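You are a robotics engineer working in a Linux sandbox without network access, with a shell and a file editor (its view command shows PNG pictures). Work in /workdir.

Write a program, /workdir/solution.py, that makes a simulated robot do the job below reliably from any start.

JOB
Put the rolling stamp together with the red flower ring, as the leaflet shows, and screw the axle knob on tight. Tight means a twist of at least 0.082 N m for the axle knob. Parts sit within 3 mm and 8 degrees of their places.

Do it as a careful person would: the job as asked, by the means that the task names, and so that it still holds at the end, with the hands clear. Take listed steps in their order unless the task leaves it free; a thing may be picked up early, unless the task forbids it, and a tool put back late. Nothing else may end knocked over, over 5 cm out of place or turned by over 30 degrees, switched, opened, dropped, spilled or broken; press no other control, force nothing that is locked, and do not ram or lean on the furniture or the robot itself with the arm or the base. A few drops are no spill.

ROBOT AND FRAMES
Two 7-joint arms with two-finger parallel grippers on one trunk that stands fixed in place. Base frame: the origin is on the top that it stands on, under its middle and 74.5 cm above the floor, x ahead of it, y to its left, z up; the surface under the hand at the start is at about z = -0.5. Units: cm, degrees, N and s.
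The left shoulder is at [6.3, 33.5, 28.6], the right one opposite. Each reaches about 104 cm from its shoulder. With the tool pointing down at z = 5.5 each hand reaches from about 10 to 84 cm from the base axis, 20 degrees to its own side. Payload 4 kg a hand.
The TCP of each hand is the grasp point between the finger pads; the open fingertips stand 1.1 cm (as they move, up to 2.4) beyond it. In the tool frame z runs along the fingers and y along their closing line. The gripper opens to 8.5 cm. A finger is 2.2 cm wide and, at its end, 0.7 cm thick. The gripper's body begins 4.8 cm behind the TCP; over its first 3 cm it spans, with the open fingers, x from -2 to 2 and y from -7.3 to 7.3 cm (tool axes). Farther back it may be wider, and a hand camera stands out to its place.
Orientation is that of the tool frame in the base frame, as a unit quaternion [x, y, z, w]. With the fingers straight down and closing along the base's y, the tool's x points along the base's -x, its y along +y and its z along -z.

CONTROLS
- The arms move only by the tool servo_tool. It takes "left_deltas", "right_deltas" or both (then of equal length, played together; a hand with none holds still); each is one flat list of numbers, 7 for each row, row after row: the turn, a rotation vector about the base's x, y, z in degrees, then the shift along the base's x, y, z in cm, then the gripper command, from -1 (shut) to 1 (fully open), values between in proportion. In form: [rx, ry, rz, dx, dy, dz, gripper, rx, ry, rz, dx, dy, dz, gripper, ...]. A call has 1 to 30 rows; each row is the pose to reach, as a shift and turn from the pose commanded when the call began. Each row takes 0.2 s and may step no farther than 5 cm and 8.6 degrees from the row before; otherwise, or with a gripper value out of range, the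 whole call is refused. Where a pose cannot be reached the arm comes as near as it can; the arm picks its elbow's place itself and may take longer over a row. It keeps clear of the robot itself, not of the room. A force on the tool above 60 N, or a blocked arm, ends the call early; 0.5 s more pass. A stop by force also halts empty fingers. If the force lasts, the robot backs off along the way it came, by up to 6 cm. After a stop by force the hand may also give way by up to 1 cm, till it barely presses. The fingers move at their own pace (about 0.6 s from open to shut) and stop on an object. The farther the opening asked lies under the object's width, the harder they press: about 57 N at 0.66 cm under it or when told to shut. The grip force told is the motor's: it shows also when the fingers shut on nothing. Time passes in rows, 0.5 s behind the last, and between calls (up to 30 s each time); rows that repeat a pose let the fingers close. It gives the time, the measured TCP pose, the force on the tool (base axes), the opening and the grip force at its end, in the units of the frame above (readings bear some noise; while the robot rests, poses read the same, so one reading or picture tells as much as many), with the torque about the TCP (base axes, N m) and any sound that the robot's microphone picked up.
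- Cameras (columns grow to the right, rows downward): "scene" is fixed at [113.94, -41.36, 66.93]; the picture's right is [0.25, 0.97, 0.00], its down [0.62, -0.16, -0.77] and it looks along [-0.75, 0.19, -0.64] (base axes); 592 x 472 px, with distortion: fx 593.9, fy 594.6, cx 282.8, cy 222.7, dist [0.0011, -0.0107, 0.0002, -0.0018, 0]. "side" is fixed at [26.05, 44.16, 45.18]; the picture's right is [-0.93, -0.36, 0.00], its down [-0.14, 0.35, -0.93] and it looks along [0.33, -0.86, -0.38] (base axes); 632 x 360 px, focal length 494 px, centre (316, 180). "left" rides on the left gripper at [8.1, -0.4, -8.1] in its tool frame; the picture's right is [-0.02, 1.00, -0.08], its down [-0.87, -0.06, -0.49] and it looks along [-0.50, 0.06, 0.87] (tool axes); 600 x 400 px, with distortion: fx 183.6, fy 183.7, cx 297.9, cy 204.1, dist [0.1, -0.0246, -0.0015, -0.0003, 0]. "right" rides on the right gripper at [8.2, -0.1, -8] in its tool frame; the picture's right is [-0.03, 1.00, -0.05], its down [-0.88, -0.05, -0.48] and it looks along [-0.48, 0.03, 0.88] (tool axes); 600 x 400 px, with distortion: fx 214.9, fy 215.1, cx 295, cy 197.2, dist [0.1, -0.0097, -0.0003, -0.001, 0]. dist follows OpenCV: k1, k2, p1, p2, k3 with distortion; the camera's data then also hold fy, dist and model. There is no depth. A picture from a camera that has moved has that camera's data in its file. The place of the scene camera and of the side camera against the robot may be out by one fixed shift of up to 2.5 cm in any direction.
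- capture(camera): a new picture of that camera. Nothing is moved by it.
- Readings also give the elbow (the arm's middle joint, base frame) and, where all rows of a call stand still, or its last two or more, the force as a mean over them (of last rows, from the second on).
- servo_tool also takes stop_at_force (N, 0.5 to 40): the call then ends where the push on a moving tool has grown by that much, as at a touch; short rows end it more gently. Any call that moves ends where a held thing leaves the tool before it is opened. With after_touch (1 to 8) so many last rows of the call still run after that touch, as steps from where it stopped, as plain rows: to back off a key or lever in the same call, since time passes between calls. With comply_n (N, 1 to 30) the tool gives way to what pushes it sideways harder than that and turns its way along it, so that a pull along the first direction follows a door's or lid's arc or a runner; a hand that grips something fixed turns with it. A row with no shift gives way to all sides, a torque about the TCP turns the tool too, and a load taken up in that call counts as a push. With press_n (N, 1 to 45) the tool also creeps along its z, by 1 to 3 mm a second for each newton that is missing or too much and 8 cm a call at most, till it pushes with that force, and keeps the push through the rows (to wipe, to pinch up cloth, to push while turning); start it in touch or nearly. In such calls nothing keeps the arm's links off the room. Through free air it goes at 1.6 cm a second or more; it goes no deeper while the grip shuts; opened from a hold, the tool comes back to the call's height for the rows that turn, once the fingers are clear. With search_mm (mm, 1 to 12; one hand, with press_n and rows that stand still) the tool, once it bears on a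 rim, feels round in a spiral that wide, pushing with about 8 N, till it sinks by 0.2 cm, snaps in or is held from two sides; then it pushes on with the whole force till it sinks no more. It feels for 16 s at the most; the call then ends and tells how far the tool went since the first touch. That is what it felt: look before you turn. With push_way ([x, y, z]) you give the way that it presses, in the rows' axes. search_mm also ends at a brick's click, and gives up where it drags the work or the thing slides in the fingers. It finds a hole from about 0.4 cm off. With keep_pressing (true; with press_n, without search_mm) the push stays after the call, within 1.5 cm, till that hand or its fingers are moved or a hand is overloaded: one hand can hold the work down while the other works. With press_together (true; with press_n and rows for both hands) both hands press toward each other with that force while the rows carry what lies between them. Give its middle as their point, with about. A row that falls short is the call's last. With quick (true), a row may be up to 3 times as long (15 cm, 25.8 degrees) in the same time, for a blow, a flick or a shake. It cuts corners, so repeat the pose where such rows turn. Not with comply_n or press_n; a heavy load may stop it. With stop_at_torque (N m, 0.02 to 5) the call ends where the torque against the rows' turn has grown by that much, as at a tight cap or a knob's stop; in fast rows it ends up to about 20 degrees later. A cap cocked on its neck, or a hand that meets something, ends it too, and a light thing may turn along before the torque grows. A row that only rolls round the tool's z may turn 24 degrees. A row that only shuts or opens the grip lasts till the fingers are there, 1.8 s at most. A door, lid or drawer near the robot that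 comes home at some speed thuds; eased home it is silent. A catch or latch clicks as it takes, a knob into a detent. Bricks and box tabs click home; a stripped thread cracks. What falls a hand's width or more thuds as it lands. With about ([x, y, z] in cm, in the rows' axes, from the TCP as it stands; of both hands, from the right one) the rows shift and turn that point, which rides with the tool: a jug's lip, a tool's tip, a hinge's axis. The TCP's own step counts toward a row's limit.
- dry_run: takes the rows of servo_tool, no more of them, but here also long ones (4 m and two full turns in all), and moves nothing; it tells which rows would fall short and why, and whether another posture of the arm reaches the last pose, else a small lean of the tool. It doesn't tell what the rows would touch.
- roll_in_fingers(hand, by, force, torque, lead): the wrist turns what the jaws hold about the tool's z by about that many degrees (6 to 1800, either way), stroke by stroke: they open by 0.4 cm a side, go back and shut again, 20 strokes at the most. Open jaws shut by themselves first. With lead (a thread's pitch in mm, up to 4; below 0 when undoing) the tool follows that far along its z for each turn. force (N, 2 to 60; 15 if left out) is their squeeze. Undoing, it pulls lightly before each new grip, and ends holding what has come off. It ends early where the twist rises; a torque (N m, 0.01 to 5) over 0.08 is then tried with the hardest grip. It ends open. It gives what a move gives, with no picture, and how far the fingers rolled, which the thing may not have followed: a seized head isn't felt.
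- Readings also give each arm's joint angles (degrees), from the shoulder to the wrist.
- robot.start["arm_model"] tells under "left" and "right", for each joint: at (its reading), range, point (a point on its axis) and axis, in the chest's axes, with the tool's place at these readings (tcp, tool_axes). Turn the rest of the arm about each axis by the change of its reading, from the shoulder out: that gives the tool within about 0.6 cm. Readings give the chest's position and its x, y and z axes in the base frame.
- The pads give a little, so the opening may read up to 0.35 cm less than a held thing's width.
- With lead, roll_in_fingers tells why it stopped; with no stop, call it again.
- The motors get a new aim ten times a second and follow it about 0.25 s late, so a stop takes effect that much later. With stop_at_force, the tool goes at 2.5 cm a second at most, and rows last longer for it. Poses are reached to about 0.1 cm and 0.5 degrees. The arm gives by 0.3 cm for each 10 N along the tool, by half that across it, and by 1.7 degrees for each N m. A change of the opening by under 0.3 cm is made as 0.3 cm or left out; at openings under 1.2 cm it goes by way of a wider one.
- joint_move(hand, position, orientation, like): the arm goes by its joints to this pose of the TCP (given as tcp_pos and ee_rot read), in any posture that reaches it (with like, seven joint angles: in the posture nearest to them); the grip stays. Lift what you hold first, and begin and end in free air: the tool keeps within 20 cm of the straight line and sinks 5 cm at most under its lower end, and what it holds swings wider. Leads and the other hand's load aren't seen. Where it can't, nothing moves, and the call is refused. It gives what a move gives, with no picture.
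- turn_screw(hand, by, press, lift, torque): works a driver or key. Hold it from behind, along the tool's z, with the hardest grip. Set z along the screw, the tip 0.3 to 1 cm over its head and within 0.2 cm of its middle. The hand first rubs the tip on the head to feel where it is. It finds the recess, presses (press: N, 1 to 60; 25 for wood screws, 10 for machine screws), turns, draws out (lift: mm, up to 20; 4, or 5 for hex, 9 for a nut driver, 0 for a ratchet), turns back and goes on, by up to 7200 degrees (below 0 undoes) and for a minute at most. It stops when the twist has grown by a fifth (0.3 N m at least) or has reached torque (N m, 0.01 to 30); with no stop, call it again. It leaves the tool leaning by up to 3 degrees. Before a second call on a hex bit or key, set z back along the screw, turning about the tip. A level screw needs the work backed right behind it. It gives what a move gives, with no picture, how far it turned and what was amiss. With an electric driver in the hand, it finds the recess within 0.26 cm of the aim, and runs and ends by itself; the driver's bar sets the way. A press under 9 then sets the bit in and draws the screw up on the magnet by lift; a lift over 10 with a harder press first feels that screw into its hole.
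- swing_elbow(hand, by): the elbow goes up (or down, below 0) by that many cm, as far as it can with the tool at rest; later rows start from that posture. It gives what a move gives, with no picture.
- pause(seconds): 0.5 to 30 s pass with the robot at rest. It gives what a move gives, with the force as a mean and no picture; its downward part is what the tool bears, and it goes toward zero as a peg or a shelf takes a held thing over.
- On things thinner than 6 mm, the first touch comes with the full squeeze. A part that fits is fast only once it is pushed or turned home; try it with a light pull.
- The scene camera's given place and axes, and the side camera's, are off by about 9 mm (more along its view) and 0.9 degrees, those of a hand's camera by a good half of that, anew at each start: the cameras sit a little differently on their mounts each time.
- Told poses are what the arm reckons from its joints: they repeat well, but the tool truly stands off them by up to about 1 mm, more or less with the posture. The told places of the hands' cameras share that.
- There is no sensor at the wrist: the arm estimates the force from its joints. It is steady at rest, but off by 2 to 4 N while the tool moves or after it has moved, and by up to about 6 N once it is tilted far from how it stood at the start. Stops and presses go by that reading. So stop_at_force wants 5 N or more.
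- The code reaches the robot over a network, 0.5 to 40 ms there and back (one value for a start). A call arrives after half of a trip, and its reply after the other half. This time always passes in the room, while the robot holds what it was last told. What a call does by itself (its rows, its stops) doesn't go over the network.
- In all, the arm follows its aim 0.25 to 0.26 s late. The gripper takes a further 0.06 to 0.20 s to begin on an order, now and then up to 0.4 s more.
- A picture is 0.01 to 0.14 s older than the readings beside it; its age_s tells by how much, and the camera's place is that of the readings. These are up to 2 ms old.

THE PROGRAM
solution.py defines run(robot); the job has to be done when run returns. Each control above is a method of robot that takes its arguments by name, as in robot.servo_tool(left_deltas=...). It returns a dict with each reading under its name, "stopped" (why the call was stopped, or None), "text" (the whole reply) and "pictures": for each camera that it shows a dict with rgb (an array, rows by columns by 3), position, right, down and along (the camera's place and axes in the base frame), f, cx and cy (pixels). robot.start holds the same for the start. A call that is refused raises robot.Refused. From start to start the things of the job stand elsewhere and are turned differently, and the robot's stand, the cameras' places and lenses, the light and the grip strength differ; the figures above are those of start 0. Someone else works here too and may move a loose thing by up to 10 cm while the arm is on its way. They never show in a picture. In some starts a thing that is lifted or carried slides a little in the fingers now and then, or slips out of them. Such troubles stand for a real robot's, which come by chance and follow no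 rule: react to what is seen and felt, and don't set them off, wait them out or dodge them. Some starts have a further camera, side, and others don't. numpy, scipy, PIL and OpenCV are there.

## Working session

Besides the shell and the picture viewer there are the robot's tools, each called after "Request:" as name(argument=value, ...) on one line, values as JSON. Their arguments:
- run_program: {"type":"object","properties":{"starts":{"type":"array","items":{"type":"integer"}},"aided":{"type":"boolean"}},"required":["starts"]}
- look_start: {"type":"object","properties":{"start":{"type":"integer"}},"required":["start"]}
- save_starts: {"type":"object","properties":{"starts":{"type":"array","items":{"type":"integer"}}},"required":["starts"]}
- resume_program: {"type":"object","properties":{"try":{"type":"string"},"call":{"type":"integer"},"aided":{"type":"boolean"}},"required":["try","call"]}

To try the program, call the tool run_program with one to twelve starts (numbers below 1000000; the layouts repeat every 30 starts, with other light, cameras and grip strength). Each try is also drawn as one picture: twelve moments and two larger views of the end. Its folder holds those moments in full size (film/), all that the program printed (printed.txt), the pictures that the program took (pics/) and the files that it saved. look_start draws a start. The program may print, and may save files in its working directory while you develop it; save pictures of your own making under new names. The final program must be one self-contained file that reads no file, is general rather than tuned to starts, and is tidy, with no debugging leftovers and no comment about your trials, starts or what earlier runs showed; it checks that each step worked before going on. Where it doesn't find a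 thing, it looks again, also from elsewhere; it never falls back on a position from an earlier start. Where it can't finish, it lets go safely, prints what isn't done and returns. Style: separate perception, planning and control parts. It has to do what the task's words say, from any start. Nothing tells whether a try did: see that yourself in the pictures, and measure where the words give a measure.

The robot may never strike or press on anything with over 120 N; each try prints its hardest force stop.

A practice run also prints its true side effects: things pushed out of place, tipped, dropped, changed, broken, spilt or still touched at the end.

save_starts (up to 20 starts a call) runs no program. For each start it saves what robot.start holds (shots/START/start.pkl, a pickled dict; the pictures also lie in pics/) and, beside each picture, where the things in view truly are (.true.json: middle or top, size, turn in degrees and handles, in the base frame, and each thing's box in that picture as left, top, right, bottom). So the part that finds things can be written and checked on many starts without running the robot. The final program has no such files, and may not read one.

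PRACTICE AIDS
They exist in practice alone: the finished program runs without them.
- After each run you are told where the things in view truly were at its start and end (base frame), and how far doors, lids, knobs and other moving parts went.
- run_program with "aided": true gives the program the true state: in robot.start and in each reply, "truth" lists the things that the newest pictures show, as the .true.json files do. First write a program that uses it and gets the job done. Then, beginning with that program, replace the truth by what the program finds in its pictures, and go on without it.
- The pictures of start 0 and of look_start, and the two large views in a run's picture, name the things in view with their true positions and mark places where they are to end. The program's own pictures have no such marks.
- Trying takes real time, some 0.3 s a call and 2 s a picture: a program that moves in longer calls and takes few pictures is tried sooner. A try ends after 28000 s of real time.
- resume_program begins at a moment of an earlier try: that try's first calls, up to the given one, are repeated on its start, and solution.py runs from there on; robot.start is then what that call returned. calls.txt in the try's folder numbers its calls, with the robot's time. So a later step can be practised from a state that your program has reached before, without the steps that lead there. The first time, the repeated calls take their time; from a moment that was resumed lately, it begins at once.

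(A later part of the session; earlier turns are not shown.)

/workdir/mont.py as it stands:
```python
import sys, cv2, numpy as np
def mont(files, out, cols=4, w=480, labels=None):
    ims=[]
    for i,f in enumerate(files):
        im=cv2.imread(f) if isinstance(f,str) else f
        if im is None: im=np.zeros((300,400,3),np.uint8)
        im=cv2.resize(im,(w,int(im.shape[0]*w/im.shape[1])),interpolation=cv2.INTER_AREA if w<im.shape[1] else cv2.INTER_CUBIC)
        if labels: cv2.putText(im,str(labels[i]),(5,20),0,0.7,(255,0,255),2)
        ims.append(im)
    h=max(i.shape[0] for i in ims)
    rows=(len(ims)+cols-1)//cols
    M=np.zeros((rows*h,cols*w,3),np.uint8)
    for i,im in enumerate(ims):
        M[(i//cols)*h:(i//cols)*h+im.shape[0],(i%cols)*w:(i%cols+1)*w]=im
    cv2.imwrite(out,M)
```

View /workdir/v/a.png

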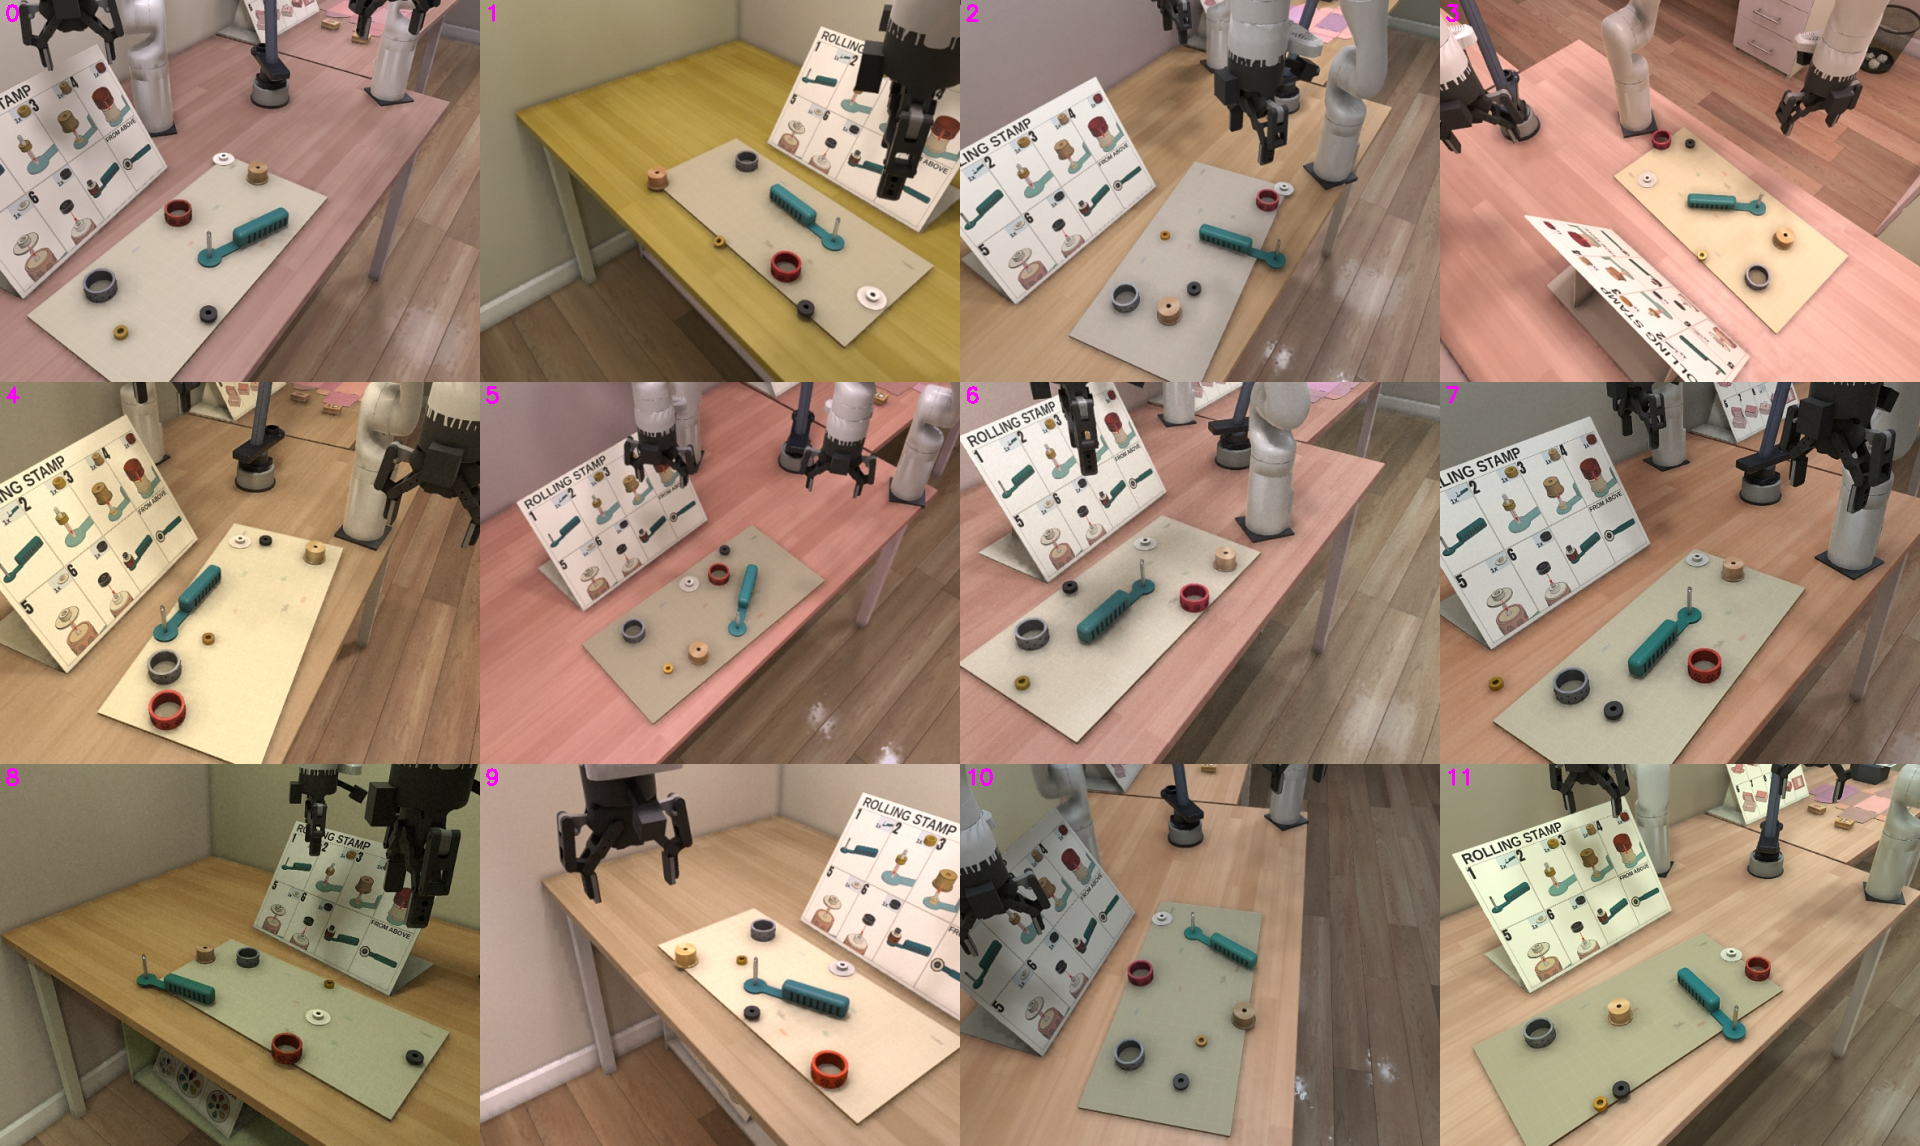

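View /workdir/v/b.png

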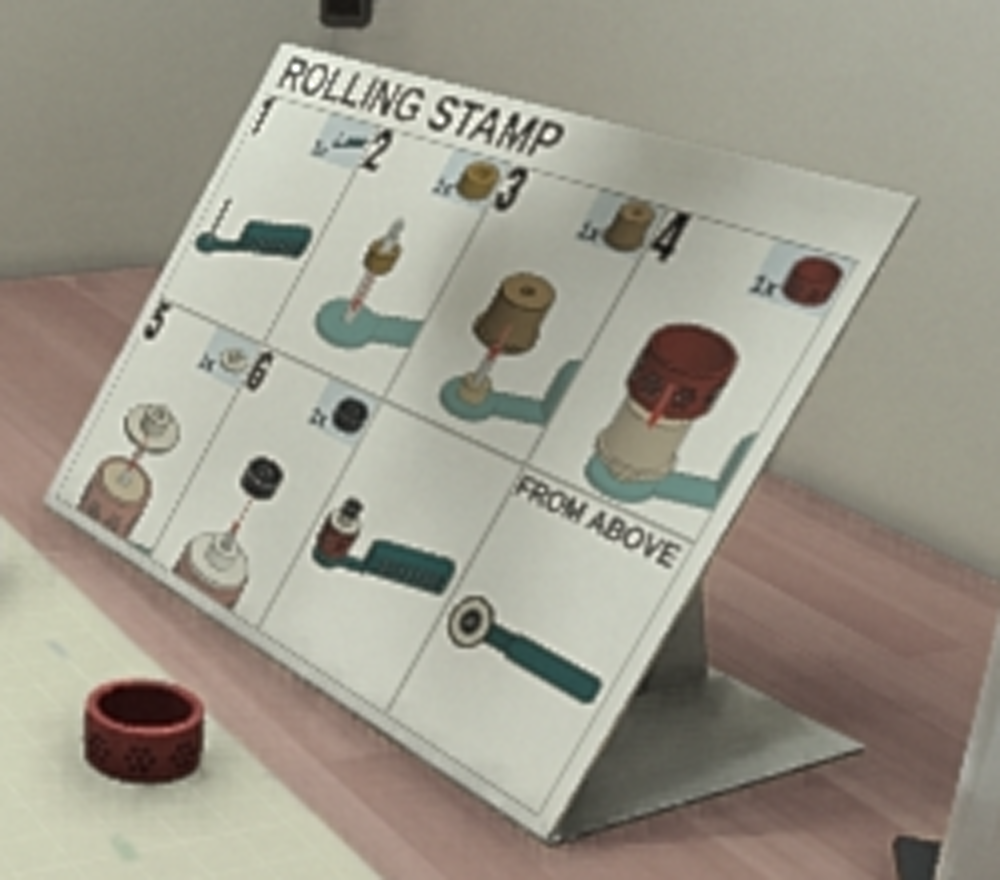

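```bash
cd /workdir; python3 -c "
from mont import *
mont([f'shots/{i}/pics/000_scene.png' for i in range(12,30)],'v/a.png',cols=5,w=400,labels=list(range(12,30)))
"
python3 - <<'E'
import json,glob,pickle
import numpy as np
for s in range(40):
    d=pickle.load(open(f'/workdir/shots/{s}/start.pkl','rb'))
    P=d['pictures']
    print(s,' '.join(f"{c}:{P[c]['rgb'].shape[:2]} f{P[c]['f']:.0f}" for c in P), P['scene']['position'], d['left_ee_rot'], d['right_ee_rot'], d['chest position'], d['left_joint angles'],d['right_joint angles'])
E
```

```text
0 scene:(472, 592) f594 right:(400, 600) f215 left:(400, 600) f184 side:(360, 632) f494 [113.94 -41.36  66.93] [0.0, 1.0, 0.0, 0.0] [0.0, 1.0, 0.0, 0.0] [-0.01, 0.01, 28.56] [29.5, 26.5, -12.7, 62.8, 5.6, 91.2, 139.2] [0.6, 4.9, 25.7, 97.8, -2.1, 77.8, -154.5]
1 scene:(472, 592) f557 right:(400, 600) f244 left:(400, 600) f222 side:(360, 632) f494 [50.31 48.39 67.45] [0.0, 1.0, 0.0, 0.002] [-0.001, 1.0, 0.0, 0.001] [0.0, 0.01, 28.58] [33.1, 23.5, -2.2, 66.1, 1.0, 90.3, 144.8] [47.2, 28.5, 82.9, 102.1, -29.2, 76.0, -137.5]
2 scene:(472, 592) f530 right:(400, 600) f216 left:(400, 600) f210 side:(360, 632) f494 [71.26 96.37 76.23] [0.0, 1.0, 0.0, 0.0] [0.0, 1.0, 0.0, 0.001] [0.0, -0.0, 28.59] [-6.4, 15.4, 28.1, 82.1, -7.2, 84.3, -145.6] [51.5, 25.8, 1.0, 69.9, -0.3, 84.3, 129.4]
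3 scene:(472, 592) f476 right:(400, 600) f184 left:(400, 600) f216 side:(360, 632) f494 [86.34 24.6  83.68] [0.0, 1.0, 0.0, 0.0] [0.0, 1.0, 0.001, 0.0] [-0.01, -0.0, 28.58] [-31.1, 23.1, 13.4, 85.6, -5.5, 72.0, -134.9] [50.0, 24.0, 0.8, 69.8, -0.3, 86.1, 130.7]
4 scene:(472, 592) f589 right:(400, 600) f178 left:(400, 600) f216 side:(360, 632) f482 [99.08 59.31 64.99] [0.0, 1.0, 0.0, 0.0] [0.0, 1.0, 0.001, 0.0] [0.0, 0.0, 28.58] [-0.1, 18.3, 36.0, 88.8, -11.0, 76.4, -142.6] [49.7, 23.8, 0.6, 70.9, -0.3, 85.3, 130.9]
5 scene:(472, 592) f662 right:(400, 600) f232 left:(400, 600) f231 side:(360, 632) f494 [127.55   3.83 106.76] [0.0, 1.0, 0.0, 0.0] [0.001, 1.0, 0.0, 0.001] [0.01, -0.0, 28.59] [13.5, 22.2, -25.9, 79.7, 9.6, 80.2, 140.7] [-32.9, 31.5, -69.4, 87.1, 29.7, 81.9, 142.0]
6 scene:(472, 592) f636 right:(400, 600) f222 left:(400, 600) f202 side:(360, 632) f494 [ 53.19 120.65  64.98] [-0.001, 1.0, 0.001, -0.001] [0.0, 1.0, 0.0, 0.0] [0.0, -0.0, 28.57] [-2.9, 21.9, 36.0, 79.7, -12.7, 82.5, -141.5] [52.9, 27.1, 1.4, 62.5, -0.6, 90.3, 128.3]
7 scene:(472, 592) f615 right:(400, 600) f216 left:(400, 600) f226 side:(360, 632) f494 [87.13 82.42 61.24] [0.0, 1.0, -0.001, 0.001] [0.0, 1.0, 0.0, 0.0] [0.01, -0.0, 28.57] [12.2, 7.0, 40.9, 98.6, -4.8, 76.1, -150.3] [47.9, 24.7, 0.0, 84.8, 0.0, 70.5, 132.1]
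8 scene:(472, 592) f545 right:(400, 600) f187 left:(400, 600) f236 side:(360, 632) f477 [63.06 47.25 58.37] [0.0, 1.0, 0.0, 0.0] [0.001, 1.0, 0.0, -0.001] [0.01, -0.0, 28.58] [30.0, 28.6, -15.5, 59.8, 7.3, 92.5, 136.7] [24.4, 31.3, 64.0, 85.1, -28.2, 81.1, -139.5]
9 scene:(472, 592) f611 right:(400, 600) f198 left:(400, 600) f191 side:(360, 632) f494 [-2.57 65.98 58.77] [0.001, 1.0, 0.0, 0.001] [0.001, 1.0, 0.0, -0.001] [0.01, -0.02, 28.59] [0.2, 22.8, 36.2, 79.2, -13.5, 82.1, -144.2] [45.6, 20.8, 0.0, 82.4, -0.1, 76.9, 134.3]
10 scene:(472, 592) f527 right:(400, 600) f224 left:(400, 600) f243 side:(360, 632) f494 [103.87 -49.98  72.85] [0.0, 1.0, 0.0, 0.0] [0.0, 1.0, 0.0, 0.0] [0.0, -0.01, 28.58] [19.0, 33.9, -42.3, 57.9, 22.2, 95.2, 126.0] [-5.2, 28.6, 34.3, 80.8, -16.1, 75.6, -139.8]
11 scene:(472, 592) f530 right:(400, 600) f234 left:(400, 600) f203 side:(360, 632) f494 [118.63   3.81  63.72] [0.0, 1.0, 0.0, 0.0] [0.0, 1.0, 0.0, 0.001] [0.01, 0.01, 28.57] [24.9, 13.3, -19.1, 83.2, 4.4, 84.2, 136.0] [-53.7, 35.5, -91.1, 92.9, 35.5, 88.2, 141.1]
12 scene:(472, 592) f643 right:(400, 600) f207 left:(400, 600) f181 side:(360, 632) f482 [89.39 76.66 58.34] [0.0, 1.0, 0.0, 0.0] [0.0, 1.0, 0.0, 0.0] [0.02, 0.0, 28.57] [-1.8, 29.5, 40.7, 79.6, -19.2, 77.9, -137.3] [47.5, 23.7, -0.4, 82.5, 0.2, 73.8, 132.1]
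13 scene:(472, 592) f566 right:(400, 600) f217 left:(400, 600) f223 side:(360, 632) f494 [ 69.15 112.36  71.49] [0.0, 1.0, 0.0, 0.0] [0.001, 1.0, 0.0, 0.0] [0.01, -0.0, 28.58] [19.1, 12.3, 50.1, 86.8, -9.4, 85.3, -148.9] [51.8, 26.3, 1.0, 68.2, -0.5, 85.6, 128.9]
14 scene:(472, 592) f577 right:(400, 600) f233 left:(400, 600) f218 side:(360, 632) f477 [ 74.79 104.86  60.45] [0.001, 1.0, 0.0, 0.0] [0.0, 1.0, 0.001, 0.001] [0.02, -0.01, 28.58] [-29.7, 24.2, 11.1, 84.7, -4.8, 71.6, -138.5] [53.2, 28.3, 1.6, 74.2, -0.8, 77.4, 128.4]
15 scene:(472, 592) f643 right:(400, 600) f174 left:(400, 600) f207 side:(360, 632) f494 [112.67  74.66 111.03] [0.0, 1.0, -0.001, 0.001] [0.0, 1.0, 0.0, 0.0] [-0.0, 0.01, 28.57] [-45.0, 27.0, -71.2, 80.6, 25.5, 89.9, 156.0] [38.6, 17.5, -5.9, 86.6, 1.8, 75.9, 135.3]
16 scene:(472, 592) f572 right:(400, 600) f234 left:(400, 600) f194 side:(360, 632) f494 [41.29 52.18 68.51] [-0.001, 1.0, 0.001, 0.0] [0.0, 1.0, 0.0, 0.001] [-0.01, 0.0, 28.57] [27.5, 12.0, -14.7, 82.9, 3.1, 85.5, 137.8] [-37.3, 30.2, -74.5, 83.2, 29.0, 88.2, 144.1]
17 scene:(472, 592) f534 right:(400, 600) f209 left:(400, 600) f215 side:(360, 632) f494 [115.07  85.03  63.98] [0.0, 1.0, 0.0, -0.001] [0.001, 1.0, 0.0, 0.0] [-0.01, -0.02, 28.58] [-23.4, 21.0, 21.5, 85.6, -7.8, 74.9, -134.5] [52.2, 26.9, 0.9, 68.8, -0.4, 84.3, 128.5]
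18 scene:(472, 592) f577 right:(400, 600) f233 left:(400, 600) f225 side:(360, 632) f493 [107.88  53.07  63.84] [0.0, 1.0, 0.0, 0.0] [0.001, 1.0, 0.0, 0.001] [0.0, -0.01, 28.59] [-7.1, 25.3, 33.7, 82.6, -14.1, 76.4, -138.5] [49.4, 22.4, 1.9, 70.9, -0.7, 86.6, 132.3]
19 scene:(472, 592) f662 right:(400, 600) f214 left:(400, 600) f217 side:(360, 632) f420 [105.48  50.7  108.63] [0.0, 1.0, 0.0, 0.001] [0.0, 1.0, 0.0, 0.0] [0.0, -0.01, 28.57] [11.6, 7.1, 37.4, 97.9, -4.5, 76.4, -153.4] [50.4, 24.7, 1.1, 73.7, -0.5, 81.6, 130.6]
20 scene:(472, 592) f562 right:(400, 600) f189 left:(400, 600) f241 side:(360, 632) f494 [117.93 -30.27  63.27] [-0.001, 1.0, 0.0, 0.0] [-0.001, 1.0, 0.0, 0.0] [-0.01, -0.0, 28.57] [18.4, 28.8, -33.1, 63.0, 15.3, 92.2, 132.4] [47.9, 22.3, 88.3, 100.3, -22.7, 79.9, -135.4]
21 scene:(472, 592) f649 right:(400, 600) f238 left:(400, 600) f229 side:(360, 632) f494 [24.5  49.98 87.6 ] [1.0, 0.0, 0.021, 0.0] [1.0, 0.0, 0.02, 0.0] [0.01, 0.02, 28.59] [0.0, -28.7, 0.0, 137.5, 0.0, 68.7, 0.0] [0.0, -28.6, 0.0, 137.5, 0.0, 68.8, 0.0]
22 scene:(472, 592) f632 right:(400, 600) f218 left:(400, 600) f216 side:(360, 632) f494 [127.18 -10.67  56.65] [0.0, 1.0, 0.0, 0.001] [0.001, 1.0, 0.001, 0.001] [-0.01, -0.0, 28.58] [28.6, 39.5, -10.8, 54.2, 6.9, 86.7, 142.8] [33.7, 21.5, 64.1, 102.8, -20.9, 68.8, -143.5]
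23 scene:(472, 592) f486 right:(400, 600) f220 left:(400, 600) f202 side:(360, 632) f477 [73.71 88.69 81.47] [0.0, 1.0, 0.0, 0.0] [0.001, 1.0, 0.001, 0.001] [0.01, 0.01, 28.56] [-17.3, 13.1, 24.2, 85.3, -5.4, 82.8, -138.4] [51.6, 26.1, 1.7, 74.8, -0.7, 79.0, 129.9]
24 scene:(472, 592) f547 right:(400, 600) f222 left:(400, 600) f210 side:(360, 632) f494 [113.99 -35.81  72.19] [0.0, 1.0, 0.0, 0.0] [-0.002, 1.0, 0.0, 0.001] [-0.01, -0.01, 28.59] [37.6, 44.2, 0.5, 44.7, -0.3, 91.1, 142.7] [2.0, 4.3, 30.9, 96.5, -2.3, 79.7, -150.6]
25 scene:(472, 592) f618 right:(400, 600) f226 left:(400, 600) f226 side:(360, 632) f463 [90.7  80.78 70.35] [0.0, 1.0, 0.0, 0.0] [0.0, 1.0, 0.0, 0.0] [-0.0, 0.0, 28.57] [-20.3, 20.4, 21.6, 81.4, -7.5, 79.6, -137.9] [53.2, 27.1, 2.3, 70.4, -1.1, 82.5, 129.0]
26 scene:(472, 592) f649 right:(400, 600) f212 left:(400, 600) f203 side:(360, 632) f494 [123.46  84.33  90.99] [0.0, 1.0, 0.0, 0.0] [0.0, 1.0, 0.0, 0.0] [-0.01, 0.0, 28.59] [15.2, 33.1, 55.0, 79.3, -27.0, 81.3, -140.7] [41.7, 19.0, -4.2, 81.9, 1.4, 79.0, 134.1]
27 scene:(472, 592) f598 right:(400, 600) f203 left:(400, 600) f218 side:(360, 632) f494 [84.85 62.68 74.85] [0.0, 1.0, 0.0, 0.0] [0.0, 1.0, 0.0, 0.001] [0.0, 0.02, 28.58] [22.9, 14.0, 54.4, 85.4, -11.4, 86.4, -148.6] [46.2, 23.7, -1.4, 85.4, 0.7, 70.8, 132.3]
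28 scene:(472, 592) f591 right:(400, 600) f212 left:(400, 600) f214 side:(360, 632) f494 [83.24 53.66 81.69] [0.0, 1.0, 0.0, 0.0] [0.0, 1.0, 0.001, 0.0] [0.01, 0.0, 28.58] [3.7, 12.2, 27.5, 90.6, -5.7, 78.5, -155.6] [46.9, 22.6, 0.0, 83.5, 0.0, 73.8, 133.1]
29 scene:(472, 592) f650 right:(400, 600) f197 left:(400, 600) f233 side:(360, 632) f487 [103.91  74.9   57.94] [-0.001, 1.0, 0.0, 0.0] [0.0, 1.0, 0.0, 0.0] [0.0, -0.01, 28.58] [-57.3, 33.9, -87.3, 99.9, 34.4, 80.3, 144.0] [44.6, 20.7, -0.7, 86.4, 0.3, 72.9, 134.6]
30 scene:(472, 592) f583 right:(400, 600) f236 left:(400, 600) f199 side:(360, 632) f494 [106.62 -45.11  75.17] [0.0, 1.0, 0.0, 0.0] [0.0, 1.0, 0.001, 0.0] [-0.01, 0.01, 28.58] [26.4, 39.8, -15.9, 51.9, 10.1, 89.4, 141.2] [45.6, 21.4, 85.5, 91.7, -21.4, 86.8, -139.2]
31 scene:(472, 592) f506 right:(400, 600) f216 left:(400, 600) f219 side:(360, 632) f494 [116.77 -24.08  78.46] [0.001, 1.0, 0.0, 0.0] [0.0, 1.0, 0.0, 0.0] [-0.01, 0.0, 28.57] [28.1, 25.6, -13.4, 63.7, 5.7, 91.3, 139.9] [113.7, -31.2, 69.0, 102.0, 28.9, 90.2, 132.3]
32 scene:(472, 592) f516 right:(400, 600) f220 left:(400, 600) f219 side:(360, 632) f494 [ 67.27 113.43  58.84] [-0.001, 1.0, 0.0, 0.001] [0.001, 1.0, 0.0, 0.0] [0.01, -0.0, 28.58] [20.6, 15.5, 55.6, 101.2, -13.6, 70.3, -141.4] [49.6, 24.2, 0.0, 68.6, 0.0, 87.2, 130.3]
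33 scene:(472, 592) f598 right:(400, 600) f184 left:(400, 600) f225 side:(360, 632) f467 [83.13 95.32 61.49] [0.0, 1.0, 0.0, 0.0] [0.0, 1.0, 0.0, 0.0] [0.02, 0.0, 28.58] [-11.5, 9.6, 26.5, 93.5, -4.4, 77.9, -141.3] [48.9, 24.3, 0.2, 78.5, -0.1, 77.2, 131.2]
34 scene:(472, 592) f584 right:(400, 600) f229 left:(400, 600) f231 side:(360, 632) f494 [96.19 66.45 64.34] [0.0, 1.0, 0.001, 0.001] [0.0, 1.0, 0.0, 0.0] [-0.0, -0.0, 28.59] [-24.5, 24.2, 19.5, 84.6, -8.3, 72.5, -135.1] [43.8, 20.7, -1.8, 86.0, 0.7, 73.3, 134.2]
35 scene:(472, 592) f585 right:(400, 600) f198 left:(400, 600) f225 side:(360, 632) f494 [120.76 -21.59  57.71] [0.001, 1.0, 0.0, 0.001] [0.001, 1.0, 0.0, 0.0] [0.0, 0.0, 28.58] [8.4, 22.7, -32.2, 81.8, 12.1, 78.9, 139.1] [-58.4, 34.3, -93.4, 93.3, 34.2, 89.1, 143.7]
36 scene:(472, 592) f627 right:(400, 600) f214 left:(400, 600) f213 side:(360, 632) f494 [ 49.17 106.4   77.85] [0.0, 1.0, 0.0, 0.0] [0.0, 1.0, 0.0, 0.0] [0.0, 0.01, 28.56] [-22.3, 22.8, 24.1, 78.8, -9.3, 80.3, -133.7] [39.5, 33.1, -3.7, 70.7, 2.1, 76.2, 137.0]
37 scene:(472, 592) f564 right:(400, 600) f191 left:(400, 600) f208 side:(360, 632) f494 [85.6  59.32 80.72] [-0.002, 1.0, 0.0, -0.001] [0.0, 1.0, 0.001, 0.001] [-0.0, -0.01, 28.56] [-1.0, 7.2, 31.4, 94.0, -3.8, 79.9, -147.3] [48.3, 21.3, 2.1, 77.2, -0.8, 81.4, 133.8]
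38 scene:(472, 592) f534 right:(400, 600) f203 left:(400, 600) f212 side:(360, 632) f494 [123.18 -35.46  67.82] [-0.001, 1.0, 0.0, 0.0] [0.002, 1.0, 0.0, 0.0] [-0.02, 0.0, 28.58] [30.0, 28.4, -15.2, 60.0, 7.2, 92.5, 136.7] [5.1, 9.0, 35.8, 105.0, -5.7, 67.7, -147.6]
39 scene:(472, 592) f608 right:(400, 600) f223 left:(400, 600) f189 side:(360, 632) f494 [-3.02 65.21 63.76] [0.0, 1.0, 0.0, 0.0] [-0.001, 1.0, 0.0, 0.001] [0.01, 0.0, 28.58] [21.4, 14.9, 38.5, 98.4, -9.8, 70.1, -160.5] [45.2, 18.3, 0.6, 74.2, -0.2, 87.5, 135.4]
```

View /workdir/v/a.png

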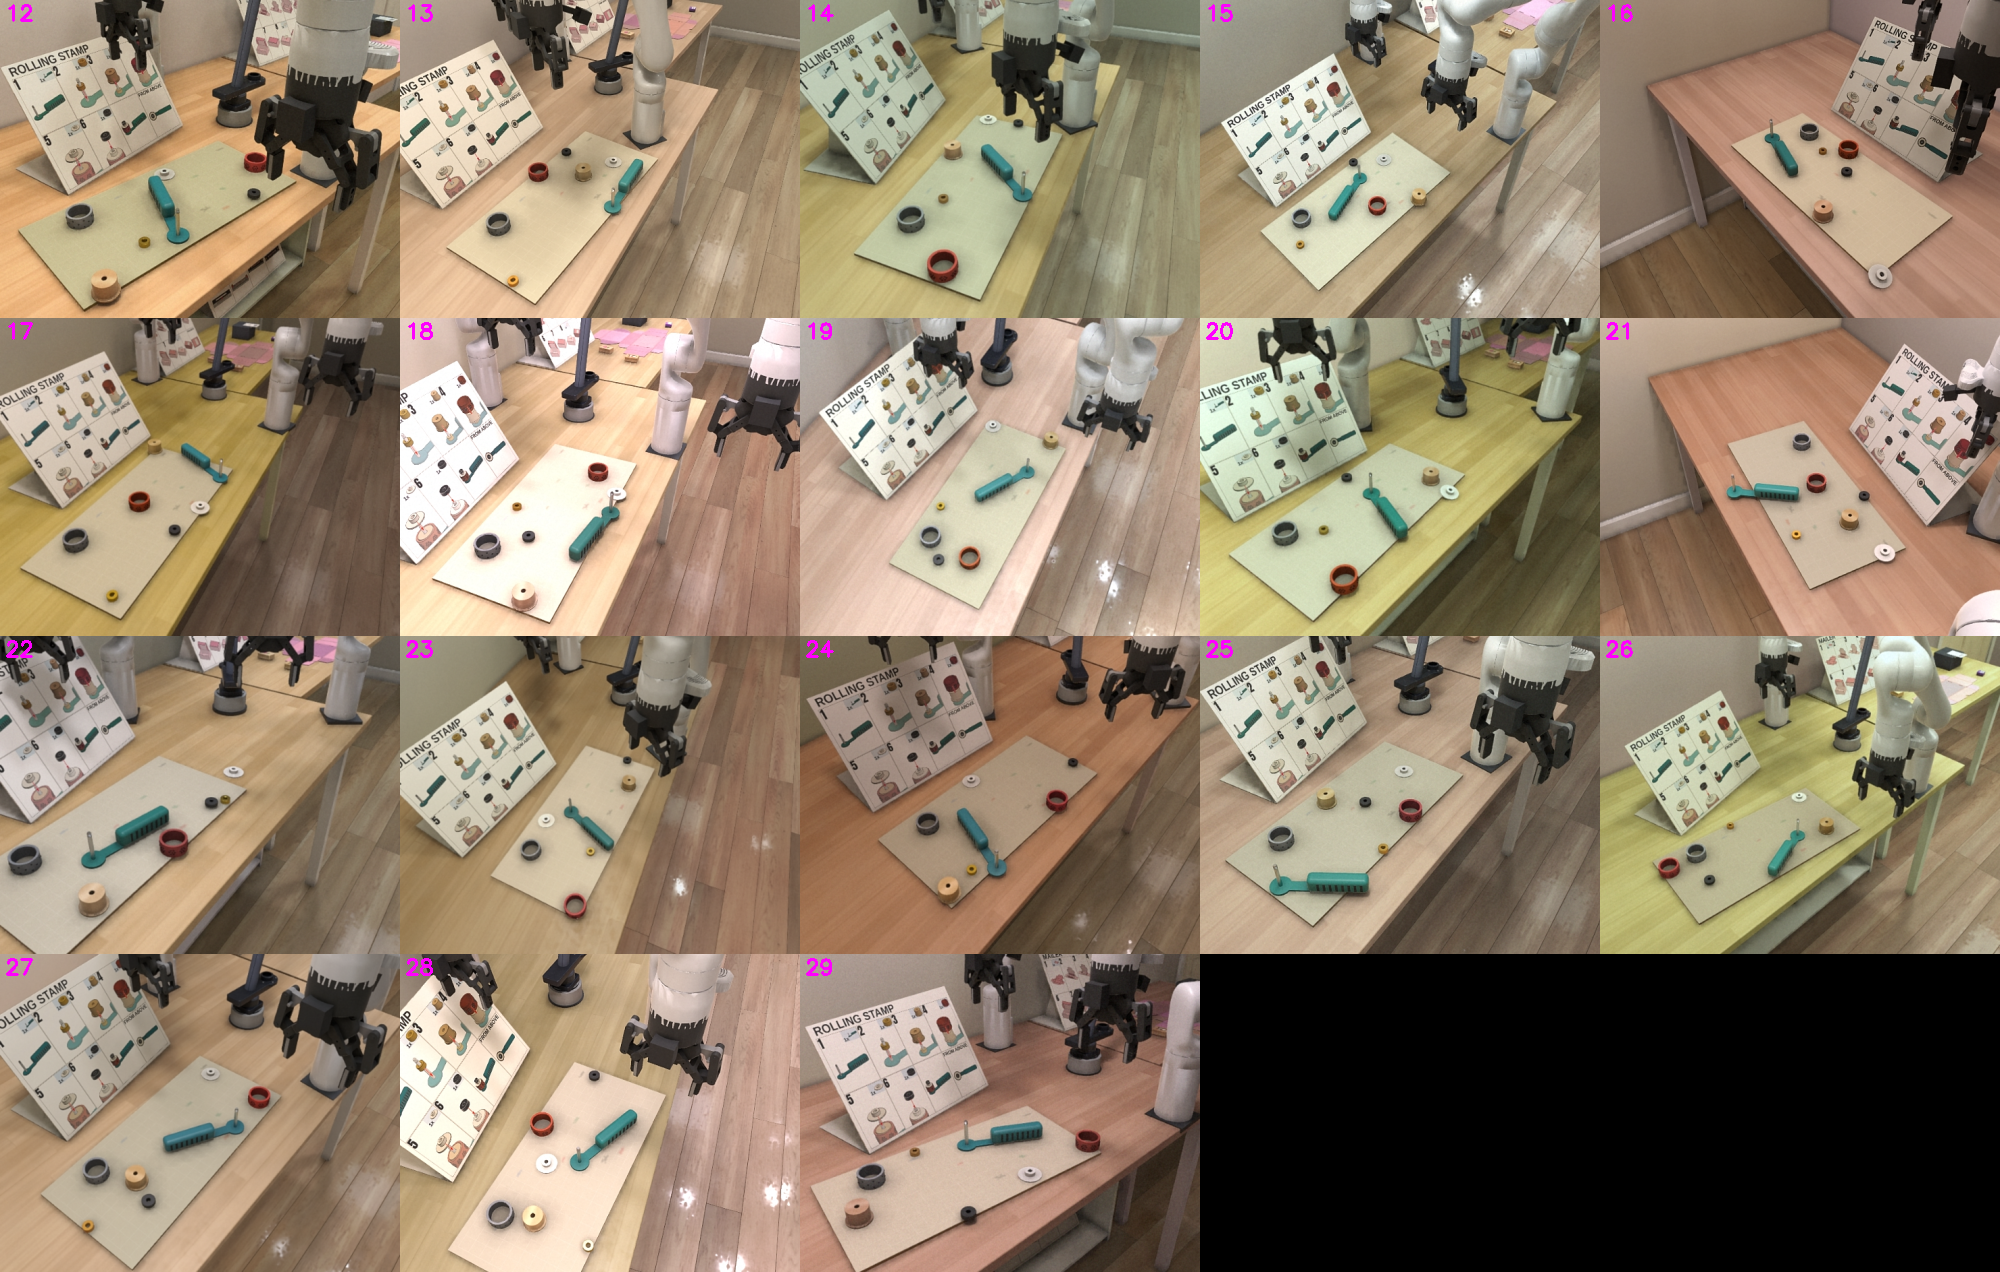

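```bash
cd /workdir; cat > solution.py <<'E'
import numpy as np, pickle, os, sys, time
from scipy.spatial.transform import Rotation as Rot

def run(robot):
    print(os.getcwd(), sys.version, os.path.exists('/workdir/mont.py'), [a for a in dir(robot)])
    st = robot.start
    print(st['truth'])
    T = {t['name']: t for t in st['truth']} if isinstance(st['truth'], list) else st['truth']
    log = []
    cur = {h: [np.array(st[h+'_tcp_pos']), Rot.from_quat(st[h+'_ee_rot'])] for h in ('left','right')}
    def move(h, p, R, g=1.0):
        p0, R0 = cur[h]
        rv = (R*R0.inv()).as_rotvec(degrees=True); d = np.array(p)-p0
        n = int(max(np.linalg.norm(rv)/8, np.linalg.norm(d)/4))+1
        rows = []
        for i in range(1, n+1):
            rows += [*(rv*i/n), *(d*i/n), g]
        r = robot.servo_tool(**{h+'_deltas': [float(x) for x in rows]})
        cur[h] = [np.array(p, float), R]
        print(h, np.round(p,2), r[h+'_tcp_pos'], r[h+'_ee_rot'], r['stopped'], r[h+'_joint angles'], list(r['pictures']))
        return r
    def snap(h, tag):
        r = robot.capture(camera=h)
        log.append((tag, r))
        return r
    down = lambda yaw, tilt=0: Rot.from_euler('z', yaw, degrees=True)*Rot.from_euler('y', -tilt, degrees=True)*Rot.from_quat([1,0,0,0])
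    h = 'right'
    r = move(h, [50,-28,30], Rot.from_quat([0,1,0,0]))
    print(r['text']); print({k:v for k,v in r.items() if k not in ('text','pictures')})
    r = snap(h, 'first'); print(r['text']); print({k:v for k,v in r.items() if k not in ('text','pictures')})
    r = robot.dry_run(right_deltas=[0,0,0,50,0,-20,1]); print(r)
    r = robot.joint_move(hand=h, position=[50,-28,25], orientation=list(down(0).as_quat()), like=[0,20,0,90,0,70,0])
    print(r['text'])
    cur[h] = [np.array([50,-28,25.]), down(0)]
    snap(h,'over')
    for name in ['spacer','axle knob','flower ring','roller drum','side disc']:
        c = np.array(T[name]['centre']); top = T[name]['foot_top_z'][1]
        move(h, [c[0],c[1],14], down(30,0))
        snap(h, name+' high')
        move(h, [c[0],c[1],top+0.8], down(30,0))
        snap(h, name+' low')
        R = down(30,25)
        p = np.array([c[0],c[1],top+9.5]) - R.apply([8.1,0,-8.1])
        p[2] = max(p[2], 5)
        move(h, [p[0],p[1],14], R)
        move(h, p, R)
        snap(h, name+' top')
        move(h, [p[0],p[1],14], R)
    t = T['roller handle']; c = np.array(t['centre']); a = np.radians(t['yaw']); u = np.array([np.cos(a), np.sin(a), 0])
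    ax = c - 7.65*u
    move(h, [ax[0],ax[1],14], down(20,0)); snap(h,'axle high')
    move(h, [ax[0],ax[1],7.5], down(20,0)); snap(h,'axle low')
    move(h, [ax[0],ax[1],4], down(20,0)); snap(h,'axle lower')
    move(h, [ax[0],ax[1],14], down(20,0))
    move(h, [c[0],c[1],10], down(20,0)); snap(h,'handle')
    move(h, [50,-37,22], down(47,-20)); snap(h,'leaflet')
    pickle.dump(log, open('log.pkl','wb'))
E
```

```text
(no output)
```

Request:
run_program(starts=[0], aided=true)

```text
start 0: the program ran to its end; ended at 62 s after 56 calls; force stops 0; side effects: none; picture: runs/003_start0/film.png
truly, at the start (base frame, cm): roller handle middle [52.4, -22.5, 3.5], turned 109.0 degrees; spacer middle [66.9, -46.3, 0.7], turned 84.0 degrees; roller drum middle [34.6, -14.4, 1.7], turned -53.0 degrees; flower ring middle [42.9, -33.2, 1.5], turned -170.0 degrees; side disc middle [25.9, -19.9, 0.8], turned 165.0 degrees; axle knob middle [67.2, -32.6, 0.8], turned -97.0 degrees; rolling stamp leaflet middle [33.9, -54.2, 12.7], turned 137.0 degrees; dot ring middle [57.4, -48.9, 1.5], turned 130.0 degrees; project board middle [51.9, -31.4, -0.2], turned 130.0 degrees
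truly, at the end (base frame, cm): roller handle middle [52.4, -22.5, 3.5], turned 109.0 degrees; spacer middle [66.9, -46.3, 0.7], turned 84.0 degrees; roller drum middle [34.6, -14.4, 1.7], turned -53.0 degrees; flower ring middle [42.9, -33.2, 1.5], turned -170.0 degrees; side disc middle [25.9, -19.9, 0.8], turned 165.0 degrees; axle knob middle [67.2, -32.6, 0.8], turned -97.0 degrees; project board middle [51.9, -31.4, -0.2], turned 130.0 degrees; dot ring middle [57.4, -48.9, 1.5], turned 130.0 degrees; rolling stamp leaflet middle [33.9, -54.2, 12.7], turned 137.0 degrees
2] [0.943, 0.251, 0.211, -0.055] None [-64.0, 19.7, -51.6, 138.4, -13.1, 11.4, 58.7] []
right [ 39.51 -35.16   5.  ] [39.49, -35.2, 4.96] [0.943, 0.252, 0.21, -0.056] None [-48.3, 38.0, -36.1, 144.4, -8.2, -13.2, 59.7] []
right [ 39.51 -35.16  14.  ] [39.48, -35.18, 14.04] [0.944, 0.251, 0.209, -0.054] None [-63.9, 19.6, -51.9, 138.3, -10.7, 11.6, 56.1] []
right [ 34.6 -14.4  14. ] [34.58, -14.41, 14.03] [0.965, 0.261, 0.0, 0.002] None [15.4, 20.2, -22.4, 119.4, 11.5, 42.4, -14.9] []
right [ 34.6 -14.4   4.1] [34.63, -14.45, 4.05] [0.966, 0.26, -0.002, 0.0] None [22.0, 33.4, -14.3, 125.4, 19.7, 23.5, -22.1] []
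right [ 31.21 -16.36  14.  ] [31.98, -15.95, 11.88] [0.951, 0.256, 0.166, -0.044] None [33.1, 11.2, -1.8, 145.2, 25.9, 4.4, -29.9] []
right [ 31.21 -16.36   5.  ] [32.07, -15.84, 9.69] [0.952, 0.258, 0.16, -0.042] None [-18.3, 50.6, -85.9, 144.9, 90.1, 58.1, -100.5] []
right [ 31.21 -16.36  14.  ] [32.11, -15.87, 18.72] [0.952, 0.257, 0.161, -0.044] None [-33.0, 43.6, -106.7, 135.7, 66.0, 62.5, -79.2] []
right [ 25.9 -19.9  14. ] [26.78, -19.4, 18.68] [0.964, 0.259, -0.05, 0.012] None [-26.7, 49.2, -101.5, 124.1, 44.2, 78.3, -65.1] []
right [ 25.9 -19.9   2.2] [26.77, -19.41, 6.86] [0.964, 0.259, -0.05, 0.014] None [-16.8, 58.2, -82.0, 134.0, 64.0, 64.3, -77.2] []
right [ 22.51 -21.86  14.  ] [24.57, -20.67, 14.99] [0.961, 0.259, 0.09, -0.024] None [-50.2, 18.9, -98.9, 144.8, 41.1, 34.5, -51.0] []
right [ 22.51 -21.86   5.  ] [24.61, -20.6, 14.69] [0.962, 0.259, 0.089, -0.024] None [-49.4, 16.9, -96.1, 145.1, 39.1, 32.1, -48.0] []
right [ 22.51 -21.86  14.  ] [24.6, -20.65, 23.72] [0.961, 0.259, 0.09, -0.025] None [-67.7, 28.5, -128.1, 132.6, 32.3, 60.1, -47.3] []
right [ 54.89 -29.73  14.  ] [57.02, -28.52, 23.66] [0.977, 0.175, -0.125, 0.02] None [-16.9, 55.1, -64.7, 58.6, 44.1, 104.0, -13.8] []
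right [ 54.89 -29.73   7.5 ] [57.04, -28.48, 17.24] [0.977, 0.175, -0.123, 0.021] None [-18.3, 58.6, -63.4, 65.7, 46.2, 96.0, -16.7] []
right [ 54.89 -29.73   4.  ] [57.05, -28.47, 13.7] [0.977, 0.174, -0.124, 0.021] None [-18.3, 60.8, -61.6, 68.3, 47.2, 91.9, -17.7] []
right [ 54.89 -29.73  14.  ] [57.06, -28.45, 23.59] [0.977, 0.174, -0.124, 0.021] None [-16.8, 55.0, -64.6, 58.8, 44.2, 103.8, -14.0] []
right [ 52.4 -22.5  10. ] [54.55, -21.2, 19.6] [0.977, 0.174, -0.123, 0.023] None [-11.5, 56.2, -64.3, 66.3, 43.0, 97.1, -24.4] []
right [ 50 -37  22] [52.13, -35.69, 31.73] [0.877, 0.382, -0.268, 0.117] None [-3.4, 44.3, -32.1, 54.0, 37.3, 117.3, 28.4] []
```

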